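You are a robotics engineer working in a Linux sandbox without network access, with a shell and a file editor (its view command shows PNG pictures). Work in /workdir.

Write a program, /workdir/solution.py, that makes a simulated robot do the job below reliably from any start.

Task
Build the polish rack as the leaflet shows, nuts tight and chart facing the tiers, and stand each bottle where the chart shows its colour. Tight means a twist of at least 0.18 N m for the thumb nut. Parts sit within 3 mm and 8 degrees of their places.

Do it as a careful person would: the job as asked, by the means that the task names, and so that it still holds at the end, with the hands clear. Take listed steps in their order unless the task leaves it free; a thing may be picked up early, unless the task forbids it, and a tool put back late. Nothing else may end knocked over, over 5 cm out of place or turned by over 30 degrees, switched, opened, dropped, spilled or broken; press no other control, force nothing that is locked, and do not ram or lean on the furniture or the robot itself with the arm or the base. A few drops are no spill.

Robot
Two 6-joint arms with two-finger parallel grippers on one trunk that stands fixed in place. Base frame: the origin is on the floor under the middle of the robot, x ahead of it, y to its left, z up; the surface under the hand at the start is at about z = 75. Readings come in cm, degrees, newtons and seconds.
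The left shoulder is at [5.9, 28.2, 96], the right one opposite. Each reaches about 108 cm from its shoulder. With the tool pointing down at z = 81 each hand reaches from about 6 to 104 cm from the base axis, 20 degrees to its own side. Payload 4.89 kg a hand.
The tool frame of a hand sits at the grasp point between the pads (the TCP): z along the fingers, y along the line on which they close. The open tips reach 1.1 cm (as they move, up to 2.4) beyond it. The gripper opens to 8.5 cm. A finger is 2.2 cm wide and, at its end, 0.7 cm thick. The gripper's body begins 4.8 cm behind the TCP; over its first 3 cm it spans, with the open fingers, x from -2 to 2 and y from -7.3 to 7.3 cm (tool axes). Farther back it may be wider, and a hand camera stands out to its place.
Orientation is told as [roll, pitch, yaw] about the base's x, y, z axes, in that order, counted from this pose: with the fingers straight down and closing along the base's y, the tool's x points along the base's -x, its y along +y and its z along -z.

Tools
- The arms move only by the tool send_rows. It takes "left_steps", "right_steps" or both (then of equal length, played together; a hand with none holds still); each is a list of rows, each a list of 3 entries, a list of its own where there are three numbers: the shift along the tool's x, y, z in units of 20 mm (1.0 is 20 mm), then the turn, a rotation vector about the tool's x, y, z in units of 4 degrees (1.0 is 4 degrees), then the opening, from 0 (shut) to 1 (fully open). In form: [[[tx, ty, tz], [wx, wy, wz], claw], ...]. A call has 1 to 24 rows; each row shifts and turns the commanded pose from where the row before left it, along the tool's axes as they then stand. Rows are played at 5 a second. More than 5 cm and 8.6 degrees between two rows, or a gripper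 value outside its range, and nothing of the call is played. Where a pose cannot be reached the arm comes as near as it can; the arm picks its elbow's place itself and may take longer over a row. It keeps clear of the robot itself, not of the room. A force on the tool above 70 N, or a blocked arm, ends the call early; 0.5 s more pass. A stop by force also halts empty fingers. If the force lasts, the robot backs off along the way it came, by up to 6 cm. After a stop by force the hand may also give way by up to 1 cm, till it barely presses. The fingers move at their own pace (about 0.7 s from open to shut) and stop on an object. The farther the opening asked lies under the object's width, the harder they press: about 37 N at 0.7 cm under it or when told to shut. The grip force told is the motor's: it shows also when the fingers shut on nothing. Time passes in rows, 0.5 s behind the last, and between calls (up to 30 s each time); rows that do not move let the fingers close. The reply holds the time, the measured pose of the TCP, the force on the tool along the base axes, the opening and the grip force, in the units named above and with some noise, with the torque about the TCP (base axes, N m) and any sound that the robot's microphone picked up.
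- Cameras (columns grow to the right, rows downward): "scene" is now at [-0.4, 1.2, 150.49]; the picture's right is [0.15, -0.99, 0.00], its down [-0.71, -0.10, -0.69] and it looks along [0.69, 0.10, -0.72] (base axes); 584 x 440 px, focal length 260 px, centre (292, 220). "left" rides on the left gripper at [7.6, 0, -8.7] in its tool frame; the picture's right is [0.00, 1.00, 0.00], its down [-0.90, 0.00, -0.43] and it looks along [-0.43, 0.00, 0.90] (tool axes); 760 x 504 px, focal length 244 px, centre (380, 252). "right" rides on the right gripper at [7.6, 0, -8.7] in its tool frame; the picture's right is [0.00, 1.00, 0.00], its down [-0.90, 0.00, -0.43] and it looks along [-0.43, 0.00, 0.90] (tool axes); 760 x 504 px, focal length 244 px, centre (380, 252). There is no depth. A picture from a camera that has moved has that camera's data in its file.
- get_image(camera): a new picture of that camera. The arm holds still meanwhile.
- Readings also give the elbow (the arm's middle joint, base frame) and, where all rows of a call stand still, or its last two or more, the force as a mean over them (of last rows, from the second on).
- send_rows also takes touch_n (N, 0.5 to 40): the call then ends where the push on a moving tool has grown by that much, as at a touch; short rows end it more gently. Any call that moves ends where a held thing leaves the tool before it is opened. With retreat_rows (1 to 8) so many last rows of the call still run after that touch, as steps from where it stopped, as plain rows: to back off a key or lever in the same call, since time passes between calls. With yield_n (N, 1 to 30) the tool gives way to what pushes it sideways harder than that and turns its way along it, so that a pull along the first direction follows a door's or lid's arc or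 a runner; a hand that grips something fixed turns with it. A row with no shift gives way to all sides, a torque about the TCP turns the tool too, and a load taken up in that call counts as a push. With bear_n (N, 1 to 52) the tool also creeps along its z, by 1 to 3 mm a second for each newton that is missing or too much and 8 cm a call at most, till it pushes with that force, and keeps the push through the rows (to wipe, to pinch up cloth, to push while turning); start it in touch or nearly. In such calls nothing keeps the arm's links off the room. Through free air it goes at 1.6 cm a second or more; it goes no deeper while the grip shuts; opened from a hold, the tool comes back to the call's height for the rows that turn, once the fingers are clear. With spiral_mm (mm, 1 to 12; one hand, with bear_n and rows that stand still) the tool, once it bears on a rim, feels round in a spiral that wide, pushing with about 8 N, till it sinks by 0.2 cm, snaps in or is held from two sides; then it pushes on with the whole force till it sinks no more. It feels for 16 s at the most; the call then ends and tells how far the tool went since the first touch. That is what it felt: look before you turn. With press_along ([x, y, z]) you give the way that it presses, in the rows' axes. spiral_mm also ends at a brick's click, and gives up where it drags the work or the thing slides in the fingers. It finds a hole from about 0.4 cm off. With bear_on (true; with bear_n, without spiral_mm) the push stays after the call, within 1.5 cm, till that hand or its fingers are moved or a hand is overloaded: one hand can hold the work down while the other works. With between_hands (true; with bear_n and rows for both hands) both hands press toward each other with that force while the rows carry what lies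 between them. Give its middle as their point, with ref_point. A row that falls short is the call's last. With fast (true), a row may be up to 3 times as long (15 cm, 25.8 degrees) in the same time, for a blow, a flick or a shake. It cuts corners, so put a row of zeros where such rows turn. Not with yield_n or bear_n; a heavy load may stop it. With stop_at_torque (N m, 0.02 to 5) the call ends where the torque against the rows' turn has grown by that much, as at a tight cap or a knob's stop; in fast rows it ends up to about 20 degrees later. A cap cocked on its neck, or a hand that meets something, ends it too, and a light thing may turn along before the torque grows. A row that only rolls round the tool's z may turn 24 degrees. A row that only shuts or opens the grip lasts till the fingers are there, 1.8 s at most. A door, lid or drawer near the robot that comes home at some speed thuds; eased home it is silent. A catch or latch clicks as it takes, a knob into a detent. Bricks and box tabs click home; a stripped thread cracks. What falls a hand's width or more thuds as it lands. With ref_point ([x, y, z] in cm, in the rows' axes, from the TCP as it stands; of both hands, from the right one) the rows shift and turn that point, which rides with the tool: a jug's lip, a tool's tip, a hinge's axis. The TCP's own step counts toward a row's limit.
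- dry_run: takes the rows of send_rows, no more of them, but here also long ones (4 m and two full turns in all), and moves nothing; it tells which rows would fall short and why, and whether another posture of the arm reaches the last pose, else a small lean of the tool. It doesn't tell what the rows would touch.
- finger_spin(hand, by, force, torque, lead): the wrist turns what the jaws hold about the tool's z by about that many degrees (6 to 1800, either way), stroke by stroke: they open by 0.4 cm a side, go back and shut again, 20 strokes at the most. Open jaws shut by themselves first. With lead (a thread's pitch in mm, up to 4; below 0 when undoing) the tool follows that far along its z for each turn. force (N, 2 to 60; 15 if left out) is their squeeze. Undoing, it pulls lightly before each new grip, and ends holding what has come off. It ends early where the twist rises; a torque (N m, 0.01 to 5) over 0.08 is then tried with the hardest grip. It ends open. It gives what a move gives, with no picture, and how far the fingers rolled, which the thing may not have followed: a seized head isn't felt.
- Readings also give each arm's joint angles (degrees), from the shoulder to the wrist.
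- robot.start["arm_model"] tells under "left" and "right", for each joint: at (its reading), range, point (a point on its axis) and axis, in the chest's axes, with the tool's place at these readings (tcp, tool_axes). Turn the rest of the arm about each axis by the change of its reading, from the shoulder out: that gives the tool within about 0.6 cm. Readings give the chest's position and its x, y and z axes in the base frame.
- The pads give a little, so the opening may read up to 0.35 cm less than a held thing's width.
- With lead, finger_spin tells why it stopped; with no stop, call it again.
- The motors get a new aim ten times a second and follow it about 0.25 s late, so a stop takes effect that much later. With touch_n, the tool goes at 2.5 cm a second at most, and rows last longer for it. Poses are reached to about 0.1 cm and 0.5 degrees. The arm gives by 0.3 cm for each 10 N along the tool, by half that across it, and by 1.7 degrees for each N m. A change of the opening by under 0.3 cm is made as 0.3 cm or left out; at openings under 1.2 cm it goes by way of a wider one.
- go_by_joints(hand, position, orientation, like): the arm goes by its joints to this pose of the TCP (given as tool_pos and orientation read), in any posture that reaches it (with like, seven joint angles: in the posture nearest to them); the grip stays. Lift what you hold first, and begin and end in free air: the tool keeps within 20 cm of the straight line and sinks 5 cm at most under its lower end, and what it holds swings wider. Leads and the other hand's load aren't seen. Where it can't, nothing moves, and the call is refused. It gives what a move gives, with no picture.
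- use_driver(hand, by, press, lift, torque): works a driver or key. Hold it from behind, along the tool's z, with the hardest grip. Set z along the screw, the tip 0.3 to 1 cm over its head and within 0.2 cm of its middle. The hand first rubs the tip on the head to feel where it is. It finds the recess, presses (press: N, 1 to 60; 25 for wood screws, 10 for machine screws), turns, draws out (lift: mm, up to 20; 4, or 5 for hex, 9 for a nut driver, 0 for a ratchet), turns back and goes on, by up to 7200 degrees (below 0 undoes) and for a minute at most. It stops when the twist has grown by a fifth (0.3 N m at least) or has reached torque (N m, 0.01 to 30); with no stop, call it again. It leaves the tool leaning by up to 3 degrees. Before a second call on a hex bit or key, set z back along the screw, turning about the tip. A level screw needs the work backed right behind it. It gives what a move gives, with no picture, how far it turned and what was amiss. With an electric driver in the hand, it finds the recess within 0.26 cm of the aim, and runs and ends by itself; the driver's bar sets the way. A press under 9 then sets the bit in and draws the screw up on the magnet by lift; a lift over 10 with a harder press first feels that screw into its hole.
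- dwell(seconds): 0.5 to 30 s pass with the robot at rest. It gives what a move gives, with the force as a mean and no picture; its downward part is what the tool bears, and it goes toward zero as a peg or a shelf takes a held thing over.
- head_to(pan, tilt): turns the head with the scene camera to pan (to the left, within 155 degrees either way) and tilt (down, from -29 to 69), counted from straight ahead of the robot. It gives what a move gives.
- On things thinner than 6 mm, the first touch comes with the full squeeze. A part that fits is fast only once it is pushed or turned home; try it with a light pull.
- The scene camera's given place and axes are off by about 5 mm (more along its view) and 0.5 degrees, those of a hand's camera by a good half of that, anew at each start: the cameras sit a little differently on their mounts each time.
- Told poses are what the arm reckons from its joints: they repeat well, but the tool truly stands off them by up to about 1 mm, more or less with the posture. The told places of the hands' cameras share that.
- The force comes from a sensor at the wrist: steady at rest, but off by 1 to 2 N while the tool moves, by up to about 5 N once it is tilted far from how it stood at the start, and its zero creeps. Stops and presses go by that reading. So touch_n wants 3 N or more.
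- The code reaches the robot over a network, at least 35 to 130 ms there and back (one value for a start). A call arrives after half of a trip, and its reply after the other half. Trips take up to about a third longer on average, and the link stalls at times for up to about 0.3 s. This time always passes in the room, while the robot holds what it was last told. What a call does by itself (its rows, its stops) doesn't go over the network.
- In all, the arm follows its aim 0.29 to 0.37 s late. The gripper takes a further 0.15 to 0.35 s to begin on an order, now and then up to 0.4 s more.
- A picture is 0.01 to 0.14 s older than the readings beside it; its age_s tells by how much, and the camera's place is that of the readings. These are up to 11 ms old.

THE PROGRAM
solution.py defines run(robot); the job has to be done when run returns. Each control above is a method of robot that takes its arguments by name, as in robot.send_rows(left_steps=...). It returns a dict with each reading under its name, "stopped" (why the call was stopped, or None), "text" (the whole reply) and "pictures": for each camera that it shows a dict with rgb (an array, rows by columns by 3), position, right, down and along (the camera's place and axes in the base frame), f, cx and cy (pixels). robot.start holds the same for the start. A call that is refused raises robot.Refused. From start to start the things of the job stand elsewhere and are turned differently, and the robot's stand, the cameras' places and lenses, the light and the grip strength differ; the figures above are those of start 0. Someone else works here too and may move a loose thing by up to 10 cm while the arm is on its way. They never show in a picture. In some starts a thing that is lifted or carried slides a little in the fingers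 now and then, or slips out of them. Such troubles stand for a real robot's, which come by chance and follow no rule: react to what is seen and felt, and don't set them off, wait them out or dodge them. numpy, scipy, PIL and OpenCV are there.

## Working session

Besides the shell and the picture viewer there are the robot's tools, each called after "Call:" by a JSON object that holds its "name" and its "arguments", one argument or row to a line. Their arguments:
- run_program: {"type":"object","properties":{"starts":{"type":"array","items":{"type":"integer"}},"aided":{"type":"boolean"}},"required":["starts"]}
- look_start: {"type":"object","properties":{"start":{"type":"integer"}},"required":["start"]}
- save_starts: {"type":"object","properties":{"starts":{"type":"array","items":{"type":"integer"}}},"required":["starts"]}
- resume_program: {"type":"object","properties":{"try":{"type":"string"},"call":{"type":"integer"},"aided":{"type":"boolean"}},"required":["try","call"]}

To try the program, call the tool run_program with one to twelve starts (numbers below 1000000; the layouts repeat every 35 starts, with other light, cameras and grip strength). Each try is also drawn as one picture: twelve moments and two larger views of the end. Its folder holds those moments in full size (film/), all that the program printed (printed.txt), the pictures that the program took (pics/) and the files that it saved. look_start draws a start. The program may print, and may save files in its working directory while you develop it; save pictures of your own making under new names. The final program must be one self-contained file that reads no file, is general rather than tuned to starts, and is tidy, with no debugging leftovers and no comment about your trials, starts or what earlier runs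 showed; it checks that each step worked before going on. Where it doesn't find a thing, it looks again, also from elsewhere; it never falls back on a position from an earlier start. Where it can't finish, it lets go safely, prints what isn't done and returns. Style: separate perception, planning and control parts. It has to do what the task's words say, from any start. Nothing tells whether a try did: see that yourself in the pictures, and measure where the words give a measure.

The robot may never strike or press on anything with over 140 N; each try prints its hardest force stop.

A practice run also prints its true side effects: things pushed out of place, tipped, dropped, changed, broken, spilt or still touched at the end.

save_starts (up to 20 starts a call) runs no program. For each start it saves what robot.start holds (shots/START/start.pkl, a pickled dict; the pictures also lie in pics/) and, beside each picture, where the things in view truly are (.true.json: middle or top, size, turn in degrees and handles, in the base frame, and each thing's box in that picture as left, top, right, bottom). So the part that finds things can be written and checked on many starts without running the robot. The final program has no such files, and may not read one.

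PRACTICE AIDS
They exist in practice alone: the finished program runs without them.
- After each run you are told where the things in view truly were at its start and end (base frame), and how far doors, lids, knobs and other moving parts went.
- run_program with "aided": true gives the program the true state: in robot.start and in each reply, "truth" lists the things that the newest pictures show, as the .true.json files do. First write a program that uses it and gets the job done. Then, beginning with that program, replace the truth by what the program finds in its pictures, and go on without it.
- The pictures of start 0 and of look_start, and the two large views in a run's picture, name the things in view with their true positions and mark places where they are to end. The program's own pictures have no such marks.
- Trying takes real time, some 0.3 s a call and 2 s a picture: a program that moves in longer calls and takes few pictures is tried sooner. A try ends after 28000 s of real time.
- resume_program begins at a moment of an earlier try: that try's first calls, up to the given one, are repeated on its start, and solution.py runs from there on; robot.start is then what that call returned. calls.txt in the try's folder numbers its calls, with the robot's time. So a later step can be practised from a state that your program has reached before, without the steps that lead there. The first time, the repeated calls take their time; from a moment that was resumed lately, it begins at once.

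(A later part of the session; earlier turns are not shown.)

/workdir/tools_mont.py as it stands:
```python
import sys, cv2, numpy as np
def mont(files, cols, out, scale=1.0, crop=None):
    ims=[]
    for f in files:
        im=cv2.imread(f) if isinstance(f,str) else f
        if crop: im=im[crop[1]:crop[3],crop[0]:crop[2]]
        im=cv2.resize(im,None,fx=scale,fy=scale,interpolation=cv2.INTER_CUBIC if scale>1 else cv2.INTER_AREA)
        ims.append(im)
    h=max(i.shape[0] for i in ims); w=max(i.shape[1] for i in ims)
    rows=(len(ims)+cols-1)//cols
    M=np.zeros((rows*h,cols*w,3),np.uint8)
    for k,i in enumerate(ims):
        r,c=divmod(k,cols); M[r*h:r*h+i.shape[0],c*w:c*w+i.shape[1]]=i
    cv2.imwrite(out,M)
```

```bash
cd /workdir && ls && wc -l dev/*.py devlib.py && cat build.sh
```

```text
__pycache__
build.sh
dev
devlib.py
pics
runs
shots
solution.py
start0
tmp
tools_ba.py
tools_mont.py
tools_v.py
    1 dev/armmodel.py
   25 dev/e1.py
   27 dev/e2.py
   25 dev/e3.py
   66 dev/e4.py
   55 dev/e5.py
   29 dev/e6.py
   36 dev/e7.py
   14 dev/e8.py
   16 dev/ecommon.py
   48 dev/lib0.py
  119 dev/p1_geometry.py
  289 dev/p2_models.py
  289 dev/p3_fit.py
  363 dev/p4_find.py
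  132 dev/p5_planning.py
   92 dev/p6_control.py
   35 dev/tape.py
   88 devlib.py
 1749 total
#!/bin/bash
# usage: build.sh [extra dev files...]   (none: the final program)
cd /workdir
if [ $# -eq 0 ]; then cat dev/p[0-9]*.py > solution.py; else cat dev/p[0-9]*.py "$@" dev/tape.py > solution.py; fi
python3 -m py_compile solution.py && wc -l solution.py
```

```bash
cd /workdir && cat dev/p1_geometry.py dev/p2_models.py
```

```text
"""Builds the polish rack and stands the bottles in it as its colour chart shows.

Lengths are in cm and poses are 4 x 4 matrices. The file has five parts:
geometry and part models, perception, planning, control, and the job itself.
"""
import functools
import itertools
from dataclasses import dataclass

import cv2
import numpy as np
from scipy import ndimage
from scipy.linalg import block_diag
from scipy.optimize import linear_sum_assignment
from scipy.spatial import cKDTree
from scipy.spatial.transform import Rotation

# =============================================================================
# Geometry
# =============================================================================

X, Y, Z = np.eye(3)
POINTING_DOWN = np.diag([-1.0, 1.0, -1.0, 1.0])


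def unit(vector):
    vector = np.asarray(vector, float)
    return vector / np.maximum(np.linalg.norm(vector, axis=-1, keepdims=True), 1e-9)


def shift(x=0.0, y=0.0, z=0.0):
    pose = np.eye(4)
    pose[:3, 3] = x, y, z
    return pose


def turn(axis, degrees):
    pose = np.eye(4)
    pose[:3, :3] = Rotation.from_rotvec(unit(axis) * np.radians(degrees)).as_matrix()
    return pose


def pose_from_axes(position, x, y, z):
    pose = shift(*position)
    pose[:3, :3] = Rotation.from_matrix(np.column_stack([x, y, z])).as_matrix()
    return pose


def pose_along(position, z, x_hint):
    """A pose with the given z axis, whose x axis lies as near to the hint as it can."""
    z = unit(z)
    y = unit(np.cross(z, x_hint))
    return pose_from_axes(position, np.cross(y, z), y, z)


def level_pose(position, yaw):
    return shift(*position) @ turn(Z, yaw)


def pose_from_step(step):
    """A pose from three shifts and a rotation vector in radians."""
    pose = shift(*step[:3])
    pose[:3, :3] = Rotation.from_rotvec(step[3:]).as_matrix()
    return pose


def step_between(first, second):
    """The shift and rotation vector that lead from one pose to another, in the axes of the first."""
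    change = inverse(first) @ second
    return np.r_[change[:3, 3], Rotation.from_matrix(change[:3, :3]).as_rotvec()]


def inverse(pose):
    result = np.eye(4)
    result[:3, :3] = pose[:3, :3].T
    result[:3, 3] = -pose[:3, :3].T @ pose[:3, 3]
    return result


def transform(pose, points):
    return np.asarray(points, float) @ pose[:3, :3].T + pose[:3, 3]


def place_of(pose):
    return pose[:3, 3].copy()


def yaw_of(pose):
    return float(np.degrees(np.arctan2(pose[1, 0], pose[0, 0])))


def angle_between(first, second):
    return float(np.degrees(np.arccos(np.clip(unit(first) @ unit(second), -1, 1))))


def tilt_of(pose):
    return angle_between(pose[:3, 2], Z)


def distance(first, second):
    return float(np.linalg.norm(first[:3, 3] - second[:3, 3]))


def turn_between(first, second):
    return float(np.degrees(np.linalg.norm(step_between(first, second)[3:])))


def heading(yaw):
    return np.array([np.cos(np.radians(yaw)), np.sin(np.radians(yaw)), 0.0])


def wrapped(degrees):
    return (degrees + 180.0) % 360.0 - 180.0


def raised(pose, height):
    return shift(z=height) @ pose


# =============================================================================
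# Models of the parts and of the hand
# =============================================================================
# In every part's own axes x runs to the back of the rack, y along its width, z up.

class Shape:
    """The solids of a part, the edges by which it shows in a picture, and core points that show its materials."""

    SPACING = 0.3

    def __init__(self, name, materials=(), core=()):
        self.name = name
        self.materials = materials
        self.core = np.array(core, float)
        self.boxes = []
        self.lathes = []
        self.edges = np.zeros((0, 7, 3))

    def add_edge(self, points, tangents, face, other_face=None, brighter=False):
        """A face is (vector across it, its normal); `brighter` says the first face outshines its neighbour."""
        other_face = other_face or (np.zeros(3), np.zeros(3))
        columns = [points, tangents, *face, *other_face, np.full(3, float(brighter))]
        rows = np.stack([np.broadcast_to(column, np.shape(points)) for column in columns], axis=1)
        self.edges = np.concatenate([self.edges, rows])

    def add_line(self, start, end, face, other_face=None, brighter=False):
        start, end = np.array(start, float), np.array(end, float)
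        count = max(2, round(np.linalg.norm(end - start) / self.SPACING + 0.01))
        shares = (np.arange(count)[:, None] + 1) / (count + 1)
        self.add_edge(start + shares * (end - start), unit(end - start), face, other_face, brighter)

    def add_circle(self, centre, radius, count, normal=Z, brighter=True):
        first = unit(np.cross(Y, normal))
        angles = np.linspace(0, 2 * np.pi, count, endpoint=False)[:, None]
        outward = np.cos(angles) * first + np.sin(angles) * np.cross(normal, first)
        self.add_edge(centre + radius * outward, np.cross(normal, outward), (outward * 9, normal), brighter=brighter)

    def add_rim(self, corners, wall=None, brighter=False):
        """The rim of a level face, anticlockwise seen from above; clockwise, it is the rim of a slot."""
        corners = np.array(corners, float)
        for start, end in zip(corners, np.roll(corners, -1, axis=0)):
            inward = np.cross(Z, unit(end - start))
            wall_face = (-Z * wall, -inward) if wall else None
            self.add_line(start, end, (inward * 2, Z), wall_face, brighter)

    def add_plate(self, outline, thickness_axis):
        """A plate with the given outline on its middle plane, anticlockwise seen from where the axis points."""
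        outline = np.array(outline, float)
        half = np.array(thickness_axis) / 2
        normal = unit(half)
        for before, start, end in zip(np.roll(outline, 1, axis=0), outline, np.roll(outline, -1, axis=0)):
            inward = np.cross(normal, unit(end - start))
            for sign in (1, -1):
                self.add_line(start + sign * half, end + sign * half, (inward * 1.5, sign * normal), (-2 * sign * half, -inward))
            self.add_line(start - half, start + half, (end - start, -inward),
                          (before - start, -np.cross(normal, unit(start - before))))

    def add_box(self, low, high):
        self.boxes.append((np.array(low, float), np.array(high, float)))

    def add_lathe(self, x, y, profile):
        """An upright turned solid; the profile lists (height, radius)."""
        self.lathes.append((np.array([x, y, 0.0]), np.array(profile, float)))


def rectangle(half_x, half_y, z, y=0.0):
    return [(-half_x, y - half_y, z), (half_x, y - half_y, z), (half_x, y + half_y, z), (-half_x, y + half_y, z)]


def ring_points(radius, z, count):
    angles = np.linspace(0, 2 * np.pi, count, endpoint=False)
    return np.column_stack([radius * np.cos(angles), radius * np.sin(angles), np.full(count, z)])


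TABLE_Z = 75.0
TRAY_Z = 75.9
TRAY_HALF = (10.35, 14.9)
HOLDER_Z = 77.5
HALF_SPAN = 8.3
BASE_HALF = (8.8, 11.0)
BASE_HEIGHT = 1.6
SLOT_HALF = (6.05, 0.65)
SIDE_THICKNESS = 1.2
TONGUE_HALF, TONGUE_DEPTH = 6.0, 1.2
SIDE_HALF = 8.2
STEP_FRONTS = (-8.2, -3.6, 1.0, 5.6)
STEP_HEIGHTS = (1.5, 4.7, 7.9, 12.9)
PEG_XS = (-6.0, -1.4, 3.2)
PEG_RADIUS, PEG_HEIGHT = 0.4, 1.4
STUD_X, STUD_RADIUS, STUD_TOP = 6.9, 0.25, 15.1
TIER_HALF = (2.1, 9.5)
TIER_HEIGHT = 2.0
TIER_HOLE_RADIUS = 0.45
SOCKET_YS = (4.6, 0.0, -4.6)
SOCKET_RADIUS = 1.47
BAR_HALF = (1.3, 9.5)
BAR_HEIGHT = 0.8
BAR_HOLE_RADIUS = 0.33
PANEL_HALF = (0.3, 4.1)
CHART_HEIGHT = 10.5
DOT_YS = (2.6, 0.0, -2.6)
DOT_HEIGHTS = (3.4, 5.5, 7.6)
DOT_RADIUS = 0.9
NUT_RADIUS, NUT_HEIGHT, NUT_COLLAR, NUT_HOLE_RADIUS = 1.28, 1.9, 0.7, 0.29
BOTTLE_PROFILE = ((0.0, 1.23), (3.1, 1.37), (3.5, 1.33), (3.85, 1.05), (4.0, 0.86), (7.18, 0.785))
BOTTLE_HEIGHT, BOTTLE_RADIUS, CAP_RADIUS = 7.2, 1.4, 0.82


def base_shape():
    """Its origin is the middle of the top face."""
    shape = Shape("base", ("wood", "brass"), list(itertools.product((-7, 0, 7), (-10, -5, 0, 5, 10), [0])))
    shape.add_box((-BASE_HALF[0], -BASE_HALF[1], -BASE_HEIGHT), (*BASE_HALF, 0))
    shape.add_rim(rectangle(*BASE_HALF, 0), wall=BASE_HEIGHT)
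    for y in (-HALF_SPAN, HALF_SPAN):
        shape.add_rim(rectangle(*SLOT_HALF, 0, y)[::-1], brighter=True)
    return shape


def side_shape():
    """Its origin is the middle of the tongue's root."""
    shape = Shape("side", ("wood", "brass"), [(x, 0, z) for x, top in ((-2.5, 4), (2, 7), (4.5, 7), (6.9, 12))
                                              for z in (4, 7, 9.5, 12) if z <= top])
    half = SIDE_THICKNESS / 2
    outline = [(-SIDE_HALF, 0, 0), (SIDE_HALF, 0, 0)]
    backs = (*STEP_FRONTS[1:], SIDE_HALF)
    for front, back, height in list(zip(STEP_FRONTS, backs, STEP_HEIGHTS))[::-1]:
        outline += [(back, 0, height), (front, 0, height)]
        shape.add_box((front, -half, 0), (SIDE_HALF, half, height))
    shape.add_plate(outline, -Y * SIDE_THICKNESS)
    shape.add_box((-TONGUE_HALF, -half, -TONGUE_DEPTH), (TONGUE_HALF, half, 0.1))
    for x, z in zip(PEG_XS, STEP_HEIGHTS):
        shape.add_lathe(x, 0, [(z, PEG_RADIUS), (z + PEG_HEIGHT - 0.4, PEG_RADIUS), (z + PEG_HEIGHT, 0.22)])
    shape.add_box((STUD_X - STUD_RADIUS, -STUD_RADIUS, 0), (STUD_X + STUD_RADIUS, STUD_RADIUS, STUD_TOP))
    return shape


def tier_shape():
    """Its origin is the middle of the underside."""
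    shape = Shape("tier", ("white",), list(itertools.product((-1.2, 1.2), (-8.5, -7, -2.3, 2.3, 7, 8.5), [1.8])))
    shape.add_box((-TIER_HALF[0], -TIER_HALF[1], 0), (*TIER_HALF, TIER_HEIGHT))
    shape.add_rim(rectangle(*TIER_HALF, TIER_HEIGHT), wall=TIER_HEIGHT, brighter=True)
    for y in (-HALF_SPAN, HALF_SPAN):
        shape.add_circle(np.array([0, y, TIER_HEIGHT]), TIER_HOLE_RADIUS, 24)
    for y in SOCKET_YS:
        shape.add_circle(np.array([0, y, TIER_HEIGHT]), SOCKET_RADIUS, 36)
    return shape


def chart_shape():
    """Its origin is the middle of the bar's underside; the print faces along -x."""
    shape = Shape("chart", ("white",), list(itertools.product((-0.6, 0.6), (-9, -7, -5.5, 5.5, 7, 9), [0.7])))
    shape.add_box((-BAR_HALF[0], -BAR_HALF[1], 0), (*BAR_HALF, BAR_HEIGHT))
    shape.add_box((-PANEL_HALF[0], -PANEL_HALF[1], 0), (*PANEL_HALF, CHART_HEIGHT))
    shape.add_rim(rectangle(*BAR_HALF, BAR_HEIGHT), wall=BAR_HEIGHT, brighter=True)
    half = PANEL_HALF[1]
    shape.add_plate([(0, -half, 0.1), (0, half, 0.1), (0, half, CHART_HEIGHT), (0, -half, CHART_HEIGHT)],
                    X * 2 * PANEL_HALF[0])
    for y in (-HALF_SPAN, HALF_SPAN):
        shape.add_circle(np.array([0, y, BAR_HEIGHT]), BAR_HOLE_RADIUS, 28)
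    for y, z in itertools.product(DOT_YS, DOT_HEIGHTS):
        shape.add_circle(np.array([-PANEL_HALF[0], y, z]), DOT_RADIUS, 16, normal=-X, brighter=False)
    return shape


def nut_shape():
    shape = Shape("nut", ("brass", "yellow", "wood"), ring_points(0.8, 1.3, 8))
    shape.add_lathe(0, 0, [(NUT_COLLAR, NUT_RADIUS), (NUT_HEIGHT, NUT_RADIUS)])
    shape.add_circle(Z * NUT_HEIGHT, NUT_HOLE_RADIUS, 32)
    return shape


def bottle_shape():
    shape = Shape("bottle", core=[(0, 0, z) for z in (0.7, 1.5, 2.5, 3.3, 4.6, 5.2, 5.9, 6.6)])
    shape.add_lathe(0, 0, BOTTLE_PROFILE)
    return shape


def tray_shape():
    """Its origin is the middle of the top face."""
    shape = Shape("tray", ("table", "wood", "white"), rectangle(8, 12, 0))
    shape.add_box((-TRAY_HALF[0], -TRAY_HALF[1], TABLE_Z - TRAY_Z), (*TRAY_HALF, 0))
    shape.add_rim(rectangle(*TRAY_HALF, 0))
    return shape


def leaflet_shape():
    """The leaflet on its stand, with a margin; its origin is the middle of its foot."""
    shape = Shape("leaflet")
    shape.add_box((0, -25, 0), (4, 25, 31))
    return shape


BASE, SIDE, TIER, CHART, NUT, BOTTLE, TRAY, LEAFLET = (make() for make in (
    base_shape, side_shape, tier_shape, chart_shape, nut_shape, bottle_shape, tray_shape, leaflet_shape))

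FULL_OPENING = 8.5
CAMERA_IN_TOOL = pose_from_axes((7.63, 0, -8.76), Y, (-0.903, 0, -0.43), (-0.43, 0, 0.903))


def tip_reach(opening):
    """How far the finger tips stand beyond the TCP."""
    link = 5.7
    return 2.4 - 0.93 * (link - np.sqrt(link ** 2 - (opening / 2 - 0.5) ** 2))


def finger_blocks(opening):
    """The fingers and the palm as blocks; each is two rectangles (half x, inner y, outer y, z) in tool axes."""
    gap, tip, share = opening / 2, tip_reach(opening), opening / FULL_OPENING
    elbow_y, elbow_z = 6.4 + 1.4 * share - 0.9 * share ** 2, -6.4 - 2.7 * share
    one_side = [
        ((1.1, gap, gap + 0.72, tip), (1.1, gap, gap + 0.72, tip - 3.75)),
        ((0.8, gap, gap + 1.35, tip - 0.6), (0.8, gap, gap + 1.35, tip - 4.2)),
        ((1.5, gap + 0.15, gap + 1.5, tip - 3.9), (1.5, gap + 0.15, gap + 3.1, tip - 4.9)),
        ((1.8, gap + 0.1, gap + 1.6, tip - 4.6), (1.95, 0.6, 2.2, -8.0)),
        ((1.6, gap + 1.8, gap + 3.2, tip - 4.9), (1.6, elbow_y - 1.6, elbow_y, elbow_z)),
        ((1.6, 3.0, elbow_y, elbow_z + 1.0), (1.6, 3.0, elbow_y, elbow_z - 0.6)),
        ((1.9, 0.0, 2.2, -4.8), (2.0, 0.0, 4.1, -7.8)),
        ((2.0, 0.0, 4.1, -7.8), (2.2, 0.0, 3.8, -10.3)),
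    ]
    return [np.array([[(sx * half_x, sign * y, z) for sx in (-1, 1) for y in (inner, outer)]
                      for half_x, inner, outer, z in block])
            for block in one_side for sign in (1, -1)]


def block_points(block, spacing):
    """Points along the edges of a block that is given as two rectangles."""
    corners = np.reshape(block, (8, 3))
    points = []
    for first, second in itertools.combinations(range(8), 2):
        if first ^ second in (1, 2, 4):
            count = int(np.linalg.norm(corners[first] - corners[second]) / spacing) + 2
            points.append(np.linspace(corners[first], corners[second], count))
    return np.concatenate(points)


def box_points(low, high, spacing):
    return block_points(list(itertools.product(*zip(low, high))), spacing)


@functools.cache
def hand_points(opening):
    """Points on the hand's surface, in tool axes."""
    blocks = finger_blocks(opening)
    return np.concatenate([
        *(block_points(block, 0.6) for block in blocks[:4]),
        *(block_points(block, 1.2) for block in blocks[4:]),
        *(ring_points(3.8, -z, 16) for z in (10.3, 12.5, 15, 18, 21)),
        box_points((-5.5, -1.5, -12.3), (-2.9, 1.5, -8.3), 1.2),
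        box_points((6.3, -1.5, -11.7), (9.9, 1.5, -8.1), 1.2)])


@functools.cache
def surface_points(shape):
    """Points on a part's surface, in its own axes."""
    boxes = [box_points(low, high, 1.2) for low, high in shape.boxes]
    rings = [centre + ring_points(radius, z, 8) for centre, profile in shape.lathes for z, radius in profile]
    return np.concatenate(boxes + rings)


def gap_to(item, points):
    """The least distance from the points to the item; below zero where one lies inside."""
    local = transform(inverse(item.pose), points)
    gaps = [np.abs(local - (low + high) / 2) - (high - low) / 2 for low, high in item.shape.boxes]
    for centre, profile in item.shape.lathes:
        radial = np.linalg.norm((local - centre)[:, :2], axis=1)
        for (bottom, lower), (top, upper) in zip(profile, profile[1:]):
            gaps.append(np.column_stack([radial - max(lower, upper),
                                         np.abs(local[:, 2] - (bottom + top) / 2) - (top - bottom) / 2]))
    return min(float((np.linalg.norm(np.maximum(gap, 0), axis=1) + np.minimum(gap.max(axis=1), 0)).min()) for gap in gaps)


@functools.cache
def bounding_ball(shape):
    points = surface_points(shape)
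    middle = (points.min(axis=0) + points.max(axis=0)) / 2
    return middle, float(np.linalg.norm(points - middle, axis=1).max())


def clearance(points, obstacles, enough=3.0):
    """The least gap between the points and the obstacles; it is not told beyond what is enough."""
    least = enough
    for item in obstacles:
        middle, radius = bounding_ball(item.shape)
        near = points[((points - transform(item.pose, middle)) ** 2).sum(axis=1) < (radius + max(least, 0)) ** 2]
        if len(near):
            least = min(least, gap_to(item, near))
    return least
```

```bash
cd /workdir && cat dev/p3_fit.py
```

```text
# =============================================================================
# Perception: pictures, and fitting a part's edges to them
# =============================================================================

@dataclass(eq=False)
class Item:
    """A part and where it is; once it is built in, its seat is its pose in the base's axes."""
    shape: Shape
    pose: np.ndarray
    colour: str = ""
    support: float = 0.0
    seat: np.ndarray | None = None

    @property
    def place(self):
        return place_of(self.pose)

    @property
    def middle(self):
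        return transform(self.pose, bounding_ball(self.shape)[0])

    @property
    def points(self):
        return transform(self.pose, surface_points(self.shape))

    @property
    def materials(self):
        return self.shape.materials or (self.colour,)

    def __str__(self):
        return f"{self.colour} {self.shape.name}".strip()


class Mount:
    """How far a camera truly sits from its stated place, in its own axes, and the tone in which it shows the table."""

    def __init__(self):
        self.error = np.eye(4)
        self.table_tone = np.array([0.11, -0.22, 5.2])


# Tones are logarithms of red / green, blue / green and brightness, counted from the table's tone.
PAINTS = {
    "red": (0.85, 0.17, -0.13), "orange": (0.5, -0.6, 0.02), "yellow": (0.06, -0.9, 0.07),
    "green": (-0.58, -0.41, -0.33), "teal": (-0.89, 0.16, -0.33), "blue": (-0.31, 0.79, -0.3),
    "purple": (0.3, 0.8, -0.48), "pink": (0.34, 0.37, 0.11), "black": (-0.02, 0.12, -1.2)}
SURFACES = [
    ("white", (-0.08, 0.15, 0.22)), ("white", (-0.1, 0.18, -0.2)), ("table", (0.0, 0.0, 0.0)),
    ("table", (0.0, -0.05, -0.45)), ("wood", (0.13, -0.21, 0.0)), ("wood", (0.21, -0.33, -0.25)),
    ("wood", (0.2, -0.26, -0.7)), ("wood", (0.18, -0.12, -1.0)), ("brass", (0.15, -0.62, -0.35)),
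    ("brass", (0.14, -0.45, -0.8)), ("other", (0.17, 0.13, 0.05)), ("other", (0.6, 0.42, -0.3))]
GLOSS = np.array([-0.06, 0.12, 0.1])
MATERIALS = list(PAINTS) + list(dict(SURFACES))


def tone_of(log_rgb):
    return np.stack([log_rgb[..., 0] - log_rgb[..., 1], log_rgb[..., 2] - log_rgb[..., 1], log_rgb.max(axis=-1)], axis=-1)


@functools.cache
def material_table():
    """The material that lies nearest to each tone, on a grid of 0.04 from -2 up."""
    glossy = [(name, 0.7 * np.array(tone) + 0.3 * GLOSS) for name, tone in PAINTS.items()]
    names, tones = zip(*PAINTS.items(), *glossy, *SURFACES)
    weights = np.array([1, 1, 0.3])
    grid = np.moveaxis(np.indices((100, 100, 100)), 0, -1) * 0.04 - 1.98
    nearest = cKDTree(np.array(tones) * weights).query(grid * weights)[1]
    return np.array([MATERIALS.index(name) for name in names], np.uint8)[nearest]


class View:
    """A picture with its camera; for a hand's camera, also with what the fingers hide."""

    def __init__(self, picture, mount, tool=None, opening=FULL_OPENING):
        self.rgb = np.asarray(picture["rgb"], np.float32)
        self.log_rgb = np.log(self.rgb + 12)
        self.mount = mount
        self.stated = pose_from_axes(picture["position"], picture["right"], picture["down"], picture["along"])
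        self.focal = picture["f"]
        self.centre = np.array([picture["cx"], picture["cy"]]) - 0.5
        self.tool = tool
        self.open = np.zeros(self.rgb.shape[:2], np.uint8)
        self.open[3:-3, 3:-3] = 1
        if tool is not None:
            for block in finger_blocks(opening):
                self.hide(transform(tool, block.reshape(-1, 3)))

    @property
    def camera(self):
        return self.stated @ self.mount.error

    @property
    def eye(self):
        return place_of(self.camera)

    def materials(self):
        """Each pixel's number in MATERIALS."""
        tones = tone_of(cv2.GaussianBlur(self.log_rgb, None, 0.7)) - self.mount.table_tone
        cells = np.clip((tones + 2) / 0.04, 0, 99).astype(int)
        return material_table()[cells[..., 0], cells[..., 1], cells[..., 2]]

    def project(self, points):
        """Pixels and depths of points."""
        local = transform(inverse(self.camera), points)
        depth = local[..., 2]
        return self.centre + self.focal * local[..., :2] / np.maximum(depth, 0.5)[..., None], depth

    def rays(self, pixels):
        slopes = (np.asarray(pixels, float) - self.centre) / self.focal
        return unit(np.concatenate([slopes, np.ones_like(slopes[..., :1])], axis=-1) @ self.camera[:3, :3].T)

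    def hide(self, points):
        hull = cv2.convexHull(np.round(self.project(points)[0]).astype(np.int32))
        cv2.fillConvexPoly(self.open, hull, 0)
        cv2.polylines(self.open, [hull], True, 0, 5)

    @staticmethod
    def sample(pixels, image, interpolation=cv2.INTER_LINEAR):
        flat = np.asarray(pixels, np.float32).reshape(-1, 2)
        padded = np.zeros((len(flat) // 512 + 1, 512, 2), np.float32)
        padded.reshape(-1, 2)[:len(flat)] = flat
        values = cv2.remap(image, padded, None, interpolation, borderMode=cv2.BORDER_CONSTANT)
        return values.reshape(-1, *image.shape[2:])[:len(flat)].reshape(*np.shape(pixels)[:-1], *image.shape[2:])

    def shows(self, points):
        pixels, depth = self.project(points)
        return (self.sample(pixels, self.open, cv2.INTER_NEAREST) > 0) & (depth > 1)


def hidden_by(item, eye, points, margin):
    """Which points the item's solids, grown by the margin, hide from the eye."""
    into_item = inverse(item.pose)
    start = transform(into_item, eye)
    span = transform(into_item, points) - start
    span[np.abs(span) < 1e-9] = 1e-9
    hidden = np.zeros(len(points), bool)
    for low, high in item.shape.boxes:
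        first, second = (low - margin - start) / span, (high + margin - start) / span
        enter, leave = np.minimum(first, second).max(axis=1), np.maximum(first, second).min(axis=1)
        hidden |= (enter < leave) & (enter < 1) & (leave > 0)
    for centre, profile in item.shape.lathes:
        offset = (start - centre)[:2]
        closest = -(span[:, :2] @ offset) / (span[:, :2] ** 2).sum(axis=1)
        for (bottom, lower), (top, upper) in zip(profile, profile[1:]):
            first, second = (bottom - start[2]) / span[:, 2], (top + min(margin, 0) - start[2]) / span[:, 2]
            enter, leave = np.maximum(np.minimum(first, second), 0), np.minimum(np.maximum(first, second), 1)
            miss = np.linalg.norm(offset + span[:, :2] * np.clip(closest, enter, leave)[:, None], axis=1)
            hidden |= (enter < leave) & (miss < min(lower, upper) + margin)
    return hidden


def lathe_outline(centre, profile, eye):
    """Edge rows for the outline of a turned solid as the eye sees it."""
    toward = (eye - centre) * (1, 1, 0)
    reach = max(np.linalg.norm(toward), 1e-6)
    front, across = toward / reach, np.cross(Z, toward / reach)
    rows = []
    for (bottom, lower), (top, upper) in zip(profile, profile[1:]):
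        slope = (upper - lower) / (top - bottom)
        for share in np.arange(0.5, (count := max(1, round((top - bottom) / 0.22)))) / count:
            z, radius = bottom + share * (top - bottom), lower + share * (upper - lower)
            cosine = (radius + slope * (eye[2] - z)) / reach
            for sign in (1, -1) if abs(cosine) < 0.9 else ():
                outward = cosine * front + sign * np.sqrt(1 - cosine ** 2) * across
                rows.append((centre + radius * outward + z * Z, unit(Z + slope * outward), -outward))
    for (z, radius), whole in ((profile[0], False), (profile[-1], eye[2] > profile[-1, 0])):
        for angle in np.linspace(0, 2 * np.pi, int(10 + 20 * radius), endpoint=False) if radius > 0.5 else ():
            outward = np.cos(angle) * front + np.sin(angle) * across
            facing = np.cos(angle) * reach > radius
            if whole or facing == ((z == profile[0, 0]) == (eye[2] > z)):
                rows.append((centre + radius * outward + z * Z, np.cross(Z, outward), -outward))
    edges = np.zeros((len(rows), 7, 3))
    edges[:, :3] = np.reshape(rows, (-1, 3, 3))
    return edges


def visible_edges(view, item, blockers=()):
    """The item's edge points that the view can show: their numbers, places, picture normals and known contrast."""
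    eye = transform(inverse(item.pose), view.eye)
    edges = np.concatenate([item.shape.edges, *(lathe_outline(*lathe, eye) for lathe in item.shape.lathes)])
    points = transform(item.pose, edges[:, 0])
    pixels, _ = view.project(points)

    def picture_step(vectors):
        return (view.project(points + 0.01 * vectors @ item.pose[:3, :3].T)[0] - pixels) * 100

    along = picture_step(edges[:, 1])
    normals = unit(along[:, ::-1] * (1, -1))
    widths = [(picture_step(edges[:, column]) * normals).sum(axis=1) for column in (2, 4)]
    normals *= np.where(widths[0] < 0, -1, 1)[:, None]
    facing = [((eye - edges[:, 0]) * edges[:, column]).sum(axis=1) > 0 for column in (3, 5)]
    usable = view.shows(points) & (facing[0] | facing[1] | ~edges[:, 3].any(axis=1))
    usable &= np.linalg.norm(along, axis=1) > 1.5
    for seen, width in zip(facing, widths):
        usable &= ~(seen & (np.abs(width) < 3.5) & (np.abs(width) > 0.4))
    usable &= ~hidden_by(item, view.eye, points, -0.06)
    for other in blockers:
        if other is not item:
            usable &= ~hidden_by(other, view.eye, points, 0.08)
    numbers = np.flatnonzero(usable)
    return numbers, points[numbers], normals[numbers], (edges[numbers, 6, 0] > 0) & facing[0][numbers]


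def search_edges(view, pixels, normals, rising, reach):
    """Offset along each normal to the best edge within reach, and that edge's strength."""
    offsets = np.arange(-reach - 3, reach + 3.1, 0.5)
    lines = pixels[:, None] + offsets[None, :, None] * normals[:, None]
    sideways = normals[:, None, ::-1] * (1, -1)
    profile = sum(view.sample(lines + k * sideways, view.rgb, cv2.INTER_CUBIC) for k in (-0.8, 0, 0.8)) / 3
    slope = ndimage.gaussian_filter1d(profile.reshape(*lines.shape[:2], -1), 1.6, axis=1, order=1, mode="nearest") * 2
    strength = np.sqrt((slope ** 2).mean(axis=2))
    peak = np.zeros(strength.shape, bool)
    peak[:, 1:-1] = (strength[:, 1:-1] >= strength[:, :-2]) & (strength[:, 1:-1] > strength[:, 2:])
    peak &= (np.abs(offsets) <= reach) & (~rising[:, None] | (slope.sum(axis=2) > 0))
    peak &= view.sample(lines, view.open, cv2.INTER_NEAREST) > 0
    merit = peak * strength * np.exp(-(offsets / reach) ** 2)
    rows, best = np.arange(len(pixels)), np.clip(merit.argmax(axis=1), 1, len(offsets) - 2)
    before, at, after = (strength[rows, best + k] for k in (-1, 0, 1))
    fraction = np.clip(0.5 * (before - after) / np.minimum(before - 2 * at + after, -1e-6), -1, 1)
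    return offsets[best] + 0.5 * fraction, at * (merit.max(axis=1) > 0)


def freedom(x=1e3, y=1e3, z=1e3, roll=1e3, pitch=1e3, yaw=1e3):
    """The stiffness that lets a fit move a part about so far (cm, degrees) along and about its own axes."""
    return np.diag(1 / np.array([x, y, z, *np.radians([roll, pitch, yaw])]) ** 2)


def freedom_about(frame, stiffness):
    """The same for a freedom that is meant along and about the axes of a frame, given in the part's axes."""
    rotation = frame[:3, :3].T
    change = np.block([[rotation, rotation @ np.cross(place_of(frame), np.eye(3))], [np.zeros((3, 3)), rotation]])
    return change.T @ stiffness @ change


FREE = freedom()
FLAT = freedom(z=0.004, roll=0.01, pitch=0.01)
LEVEL = freedom(roll=0.01, pitch=0.01)
MOUNT_FREEDOM = freedom(0.1, 0.1, 0.1, 0.2, 0.2, 0.2)
COARSE_TO_FINE = (9, 9, 6, 4, 3, 2, 2, 2)
FINE = (4, 3, 2, 2, 2)


def fit(items, views, freedoms, reaches=COARSE_TO_FINE, blockers=(), mount=None):
    """Moves the items (and the camera mount, if given) till their edges lie on those in the views.

    Each item's support becomes the share of its visible edges that were found.
    """
    anchors = [item.pose.copy() for item in items]
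    size = 6 * len(items) + 6
    stiffness = block_diag(*freedoms, MOUNT_FREEDOM)
    for reach in reaches:
        normal_matrix, gradient = stiffness.copy(), np.zeros(size)
        gradient[:-6] = np.concatenate([step_between(item.pose, anchor) for item, anchor in zip(items, anchors)])
        gradient[-6:] = step_between(mount.error, np.eye(4)) if mount else 0
        gradient = stiffness @ gradient
        for index, item in enumerate(items):
            found = total = 0
            columns = np.r_[6 * index:6 * index + 6, size - 6:size]
            for view in views:
                _, points, normals, rising = visible_edges(view, item, [*items, *blockers])
                if len(points) < 6:
                    continue
                offsets, strength = search_edges(view, view.project(points)[0], normals, rising, reach)
                found += np.sum((strength > 2.5) & (np.abs(offsets) < 1.0))
                total += len(points)
                weights = np.clip((strength - 1.5) / 10, 0, 1) / (1 + (offsets / (0.2 * reach)) ** 2)
                slopes = edge_slopes(view, item, points, normals)
                slopes[:, 6:] *= view.mount is mount
                normal_matrix[np.ix_(columns, columns)] += slopes.T @ (slopes * weights[:, None])
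                gradient[columns] += slopes.T @ (weights * offsets)
            item.support = found / max(total, 30)
        steps = np.linalg.solve(normal_matrix, gradient).reshape(-1, 6)
        for item, step in zip(items, steps):
            item.pose = item.pose @ pose_from_step(step)
        if mount:
            mount.error = mount.error @ pose_from_step(steps[-1])


def edge_slopes(view, item, points, normals):
    """Pixels that each edge point moves along its normal per unit step of the item, and of the camera."""
    local = transform(inverse(view.camera), points)
    in_camera = np.column_stack([normals, -(normals * local[:, :2]).sum(axis=1) / local[:, 2]])
    in_camera *= view.focal / local[:, 2:]
    in_item = in_camera @ view.camera[:3, :3].T @ item.pose[:3, :3]
    lever = transform(inverse(item.pose), points)
    return np.column_stack([in_item, np.cross(lever, in_item), -in_camera, -np.cross(local, in_camera)])
```

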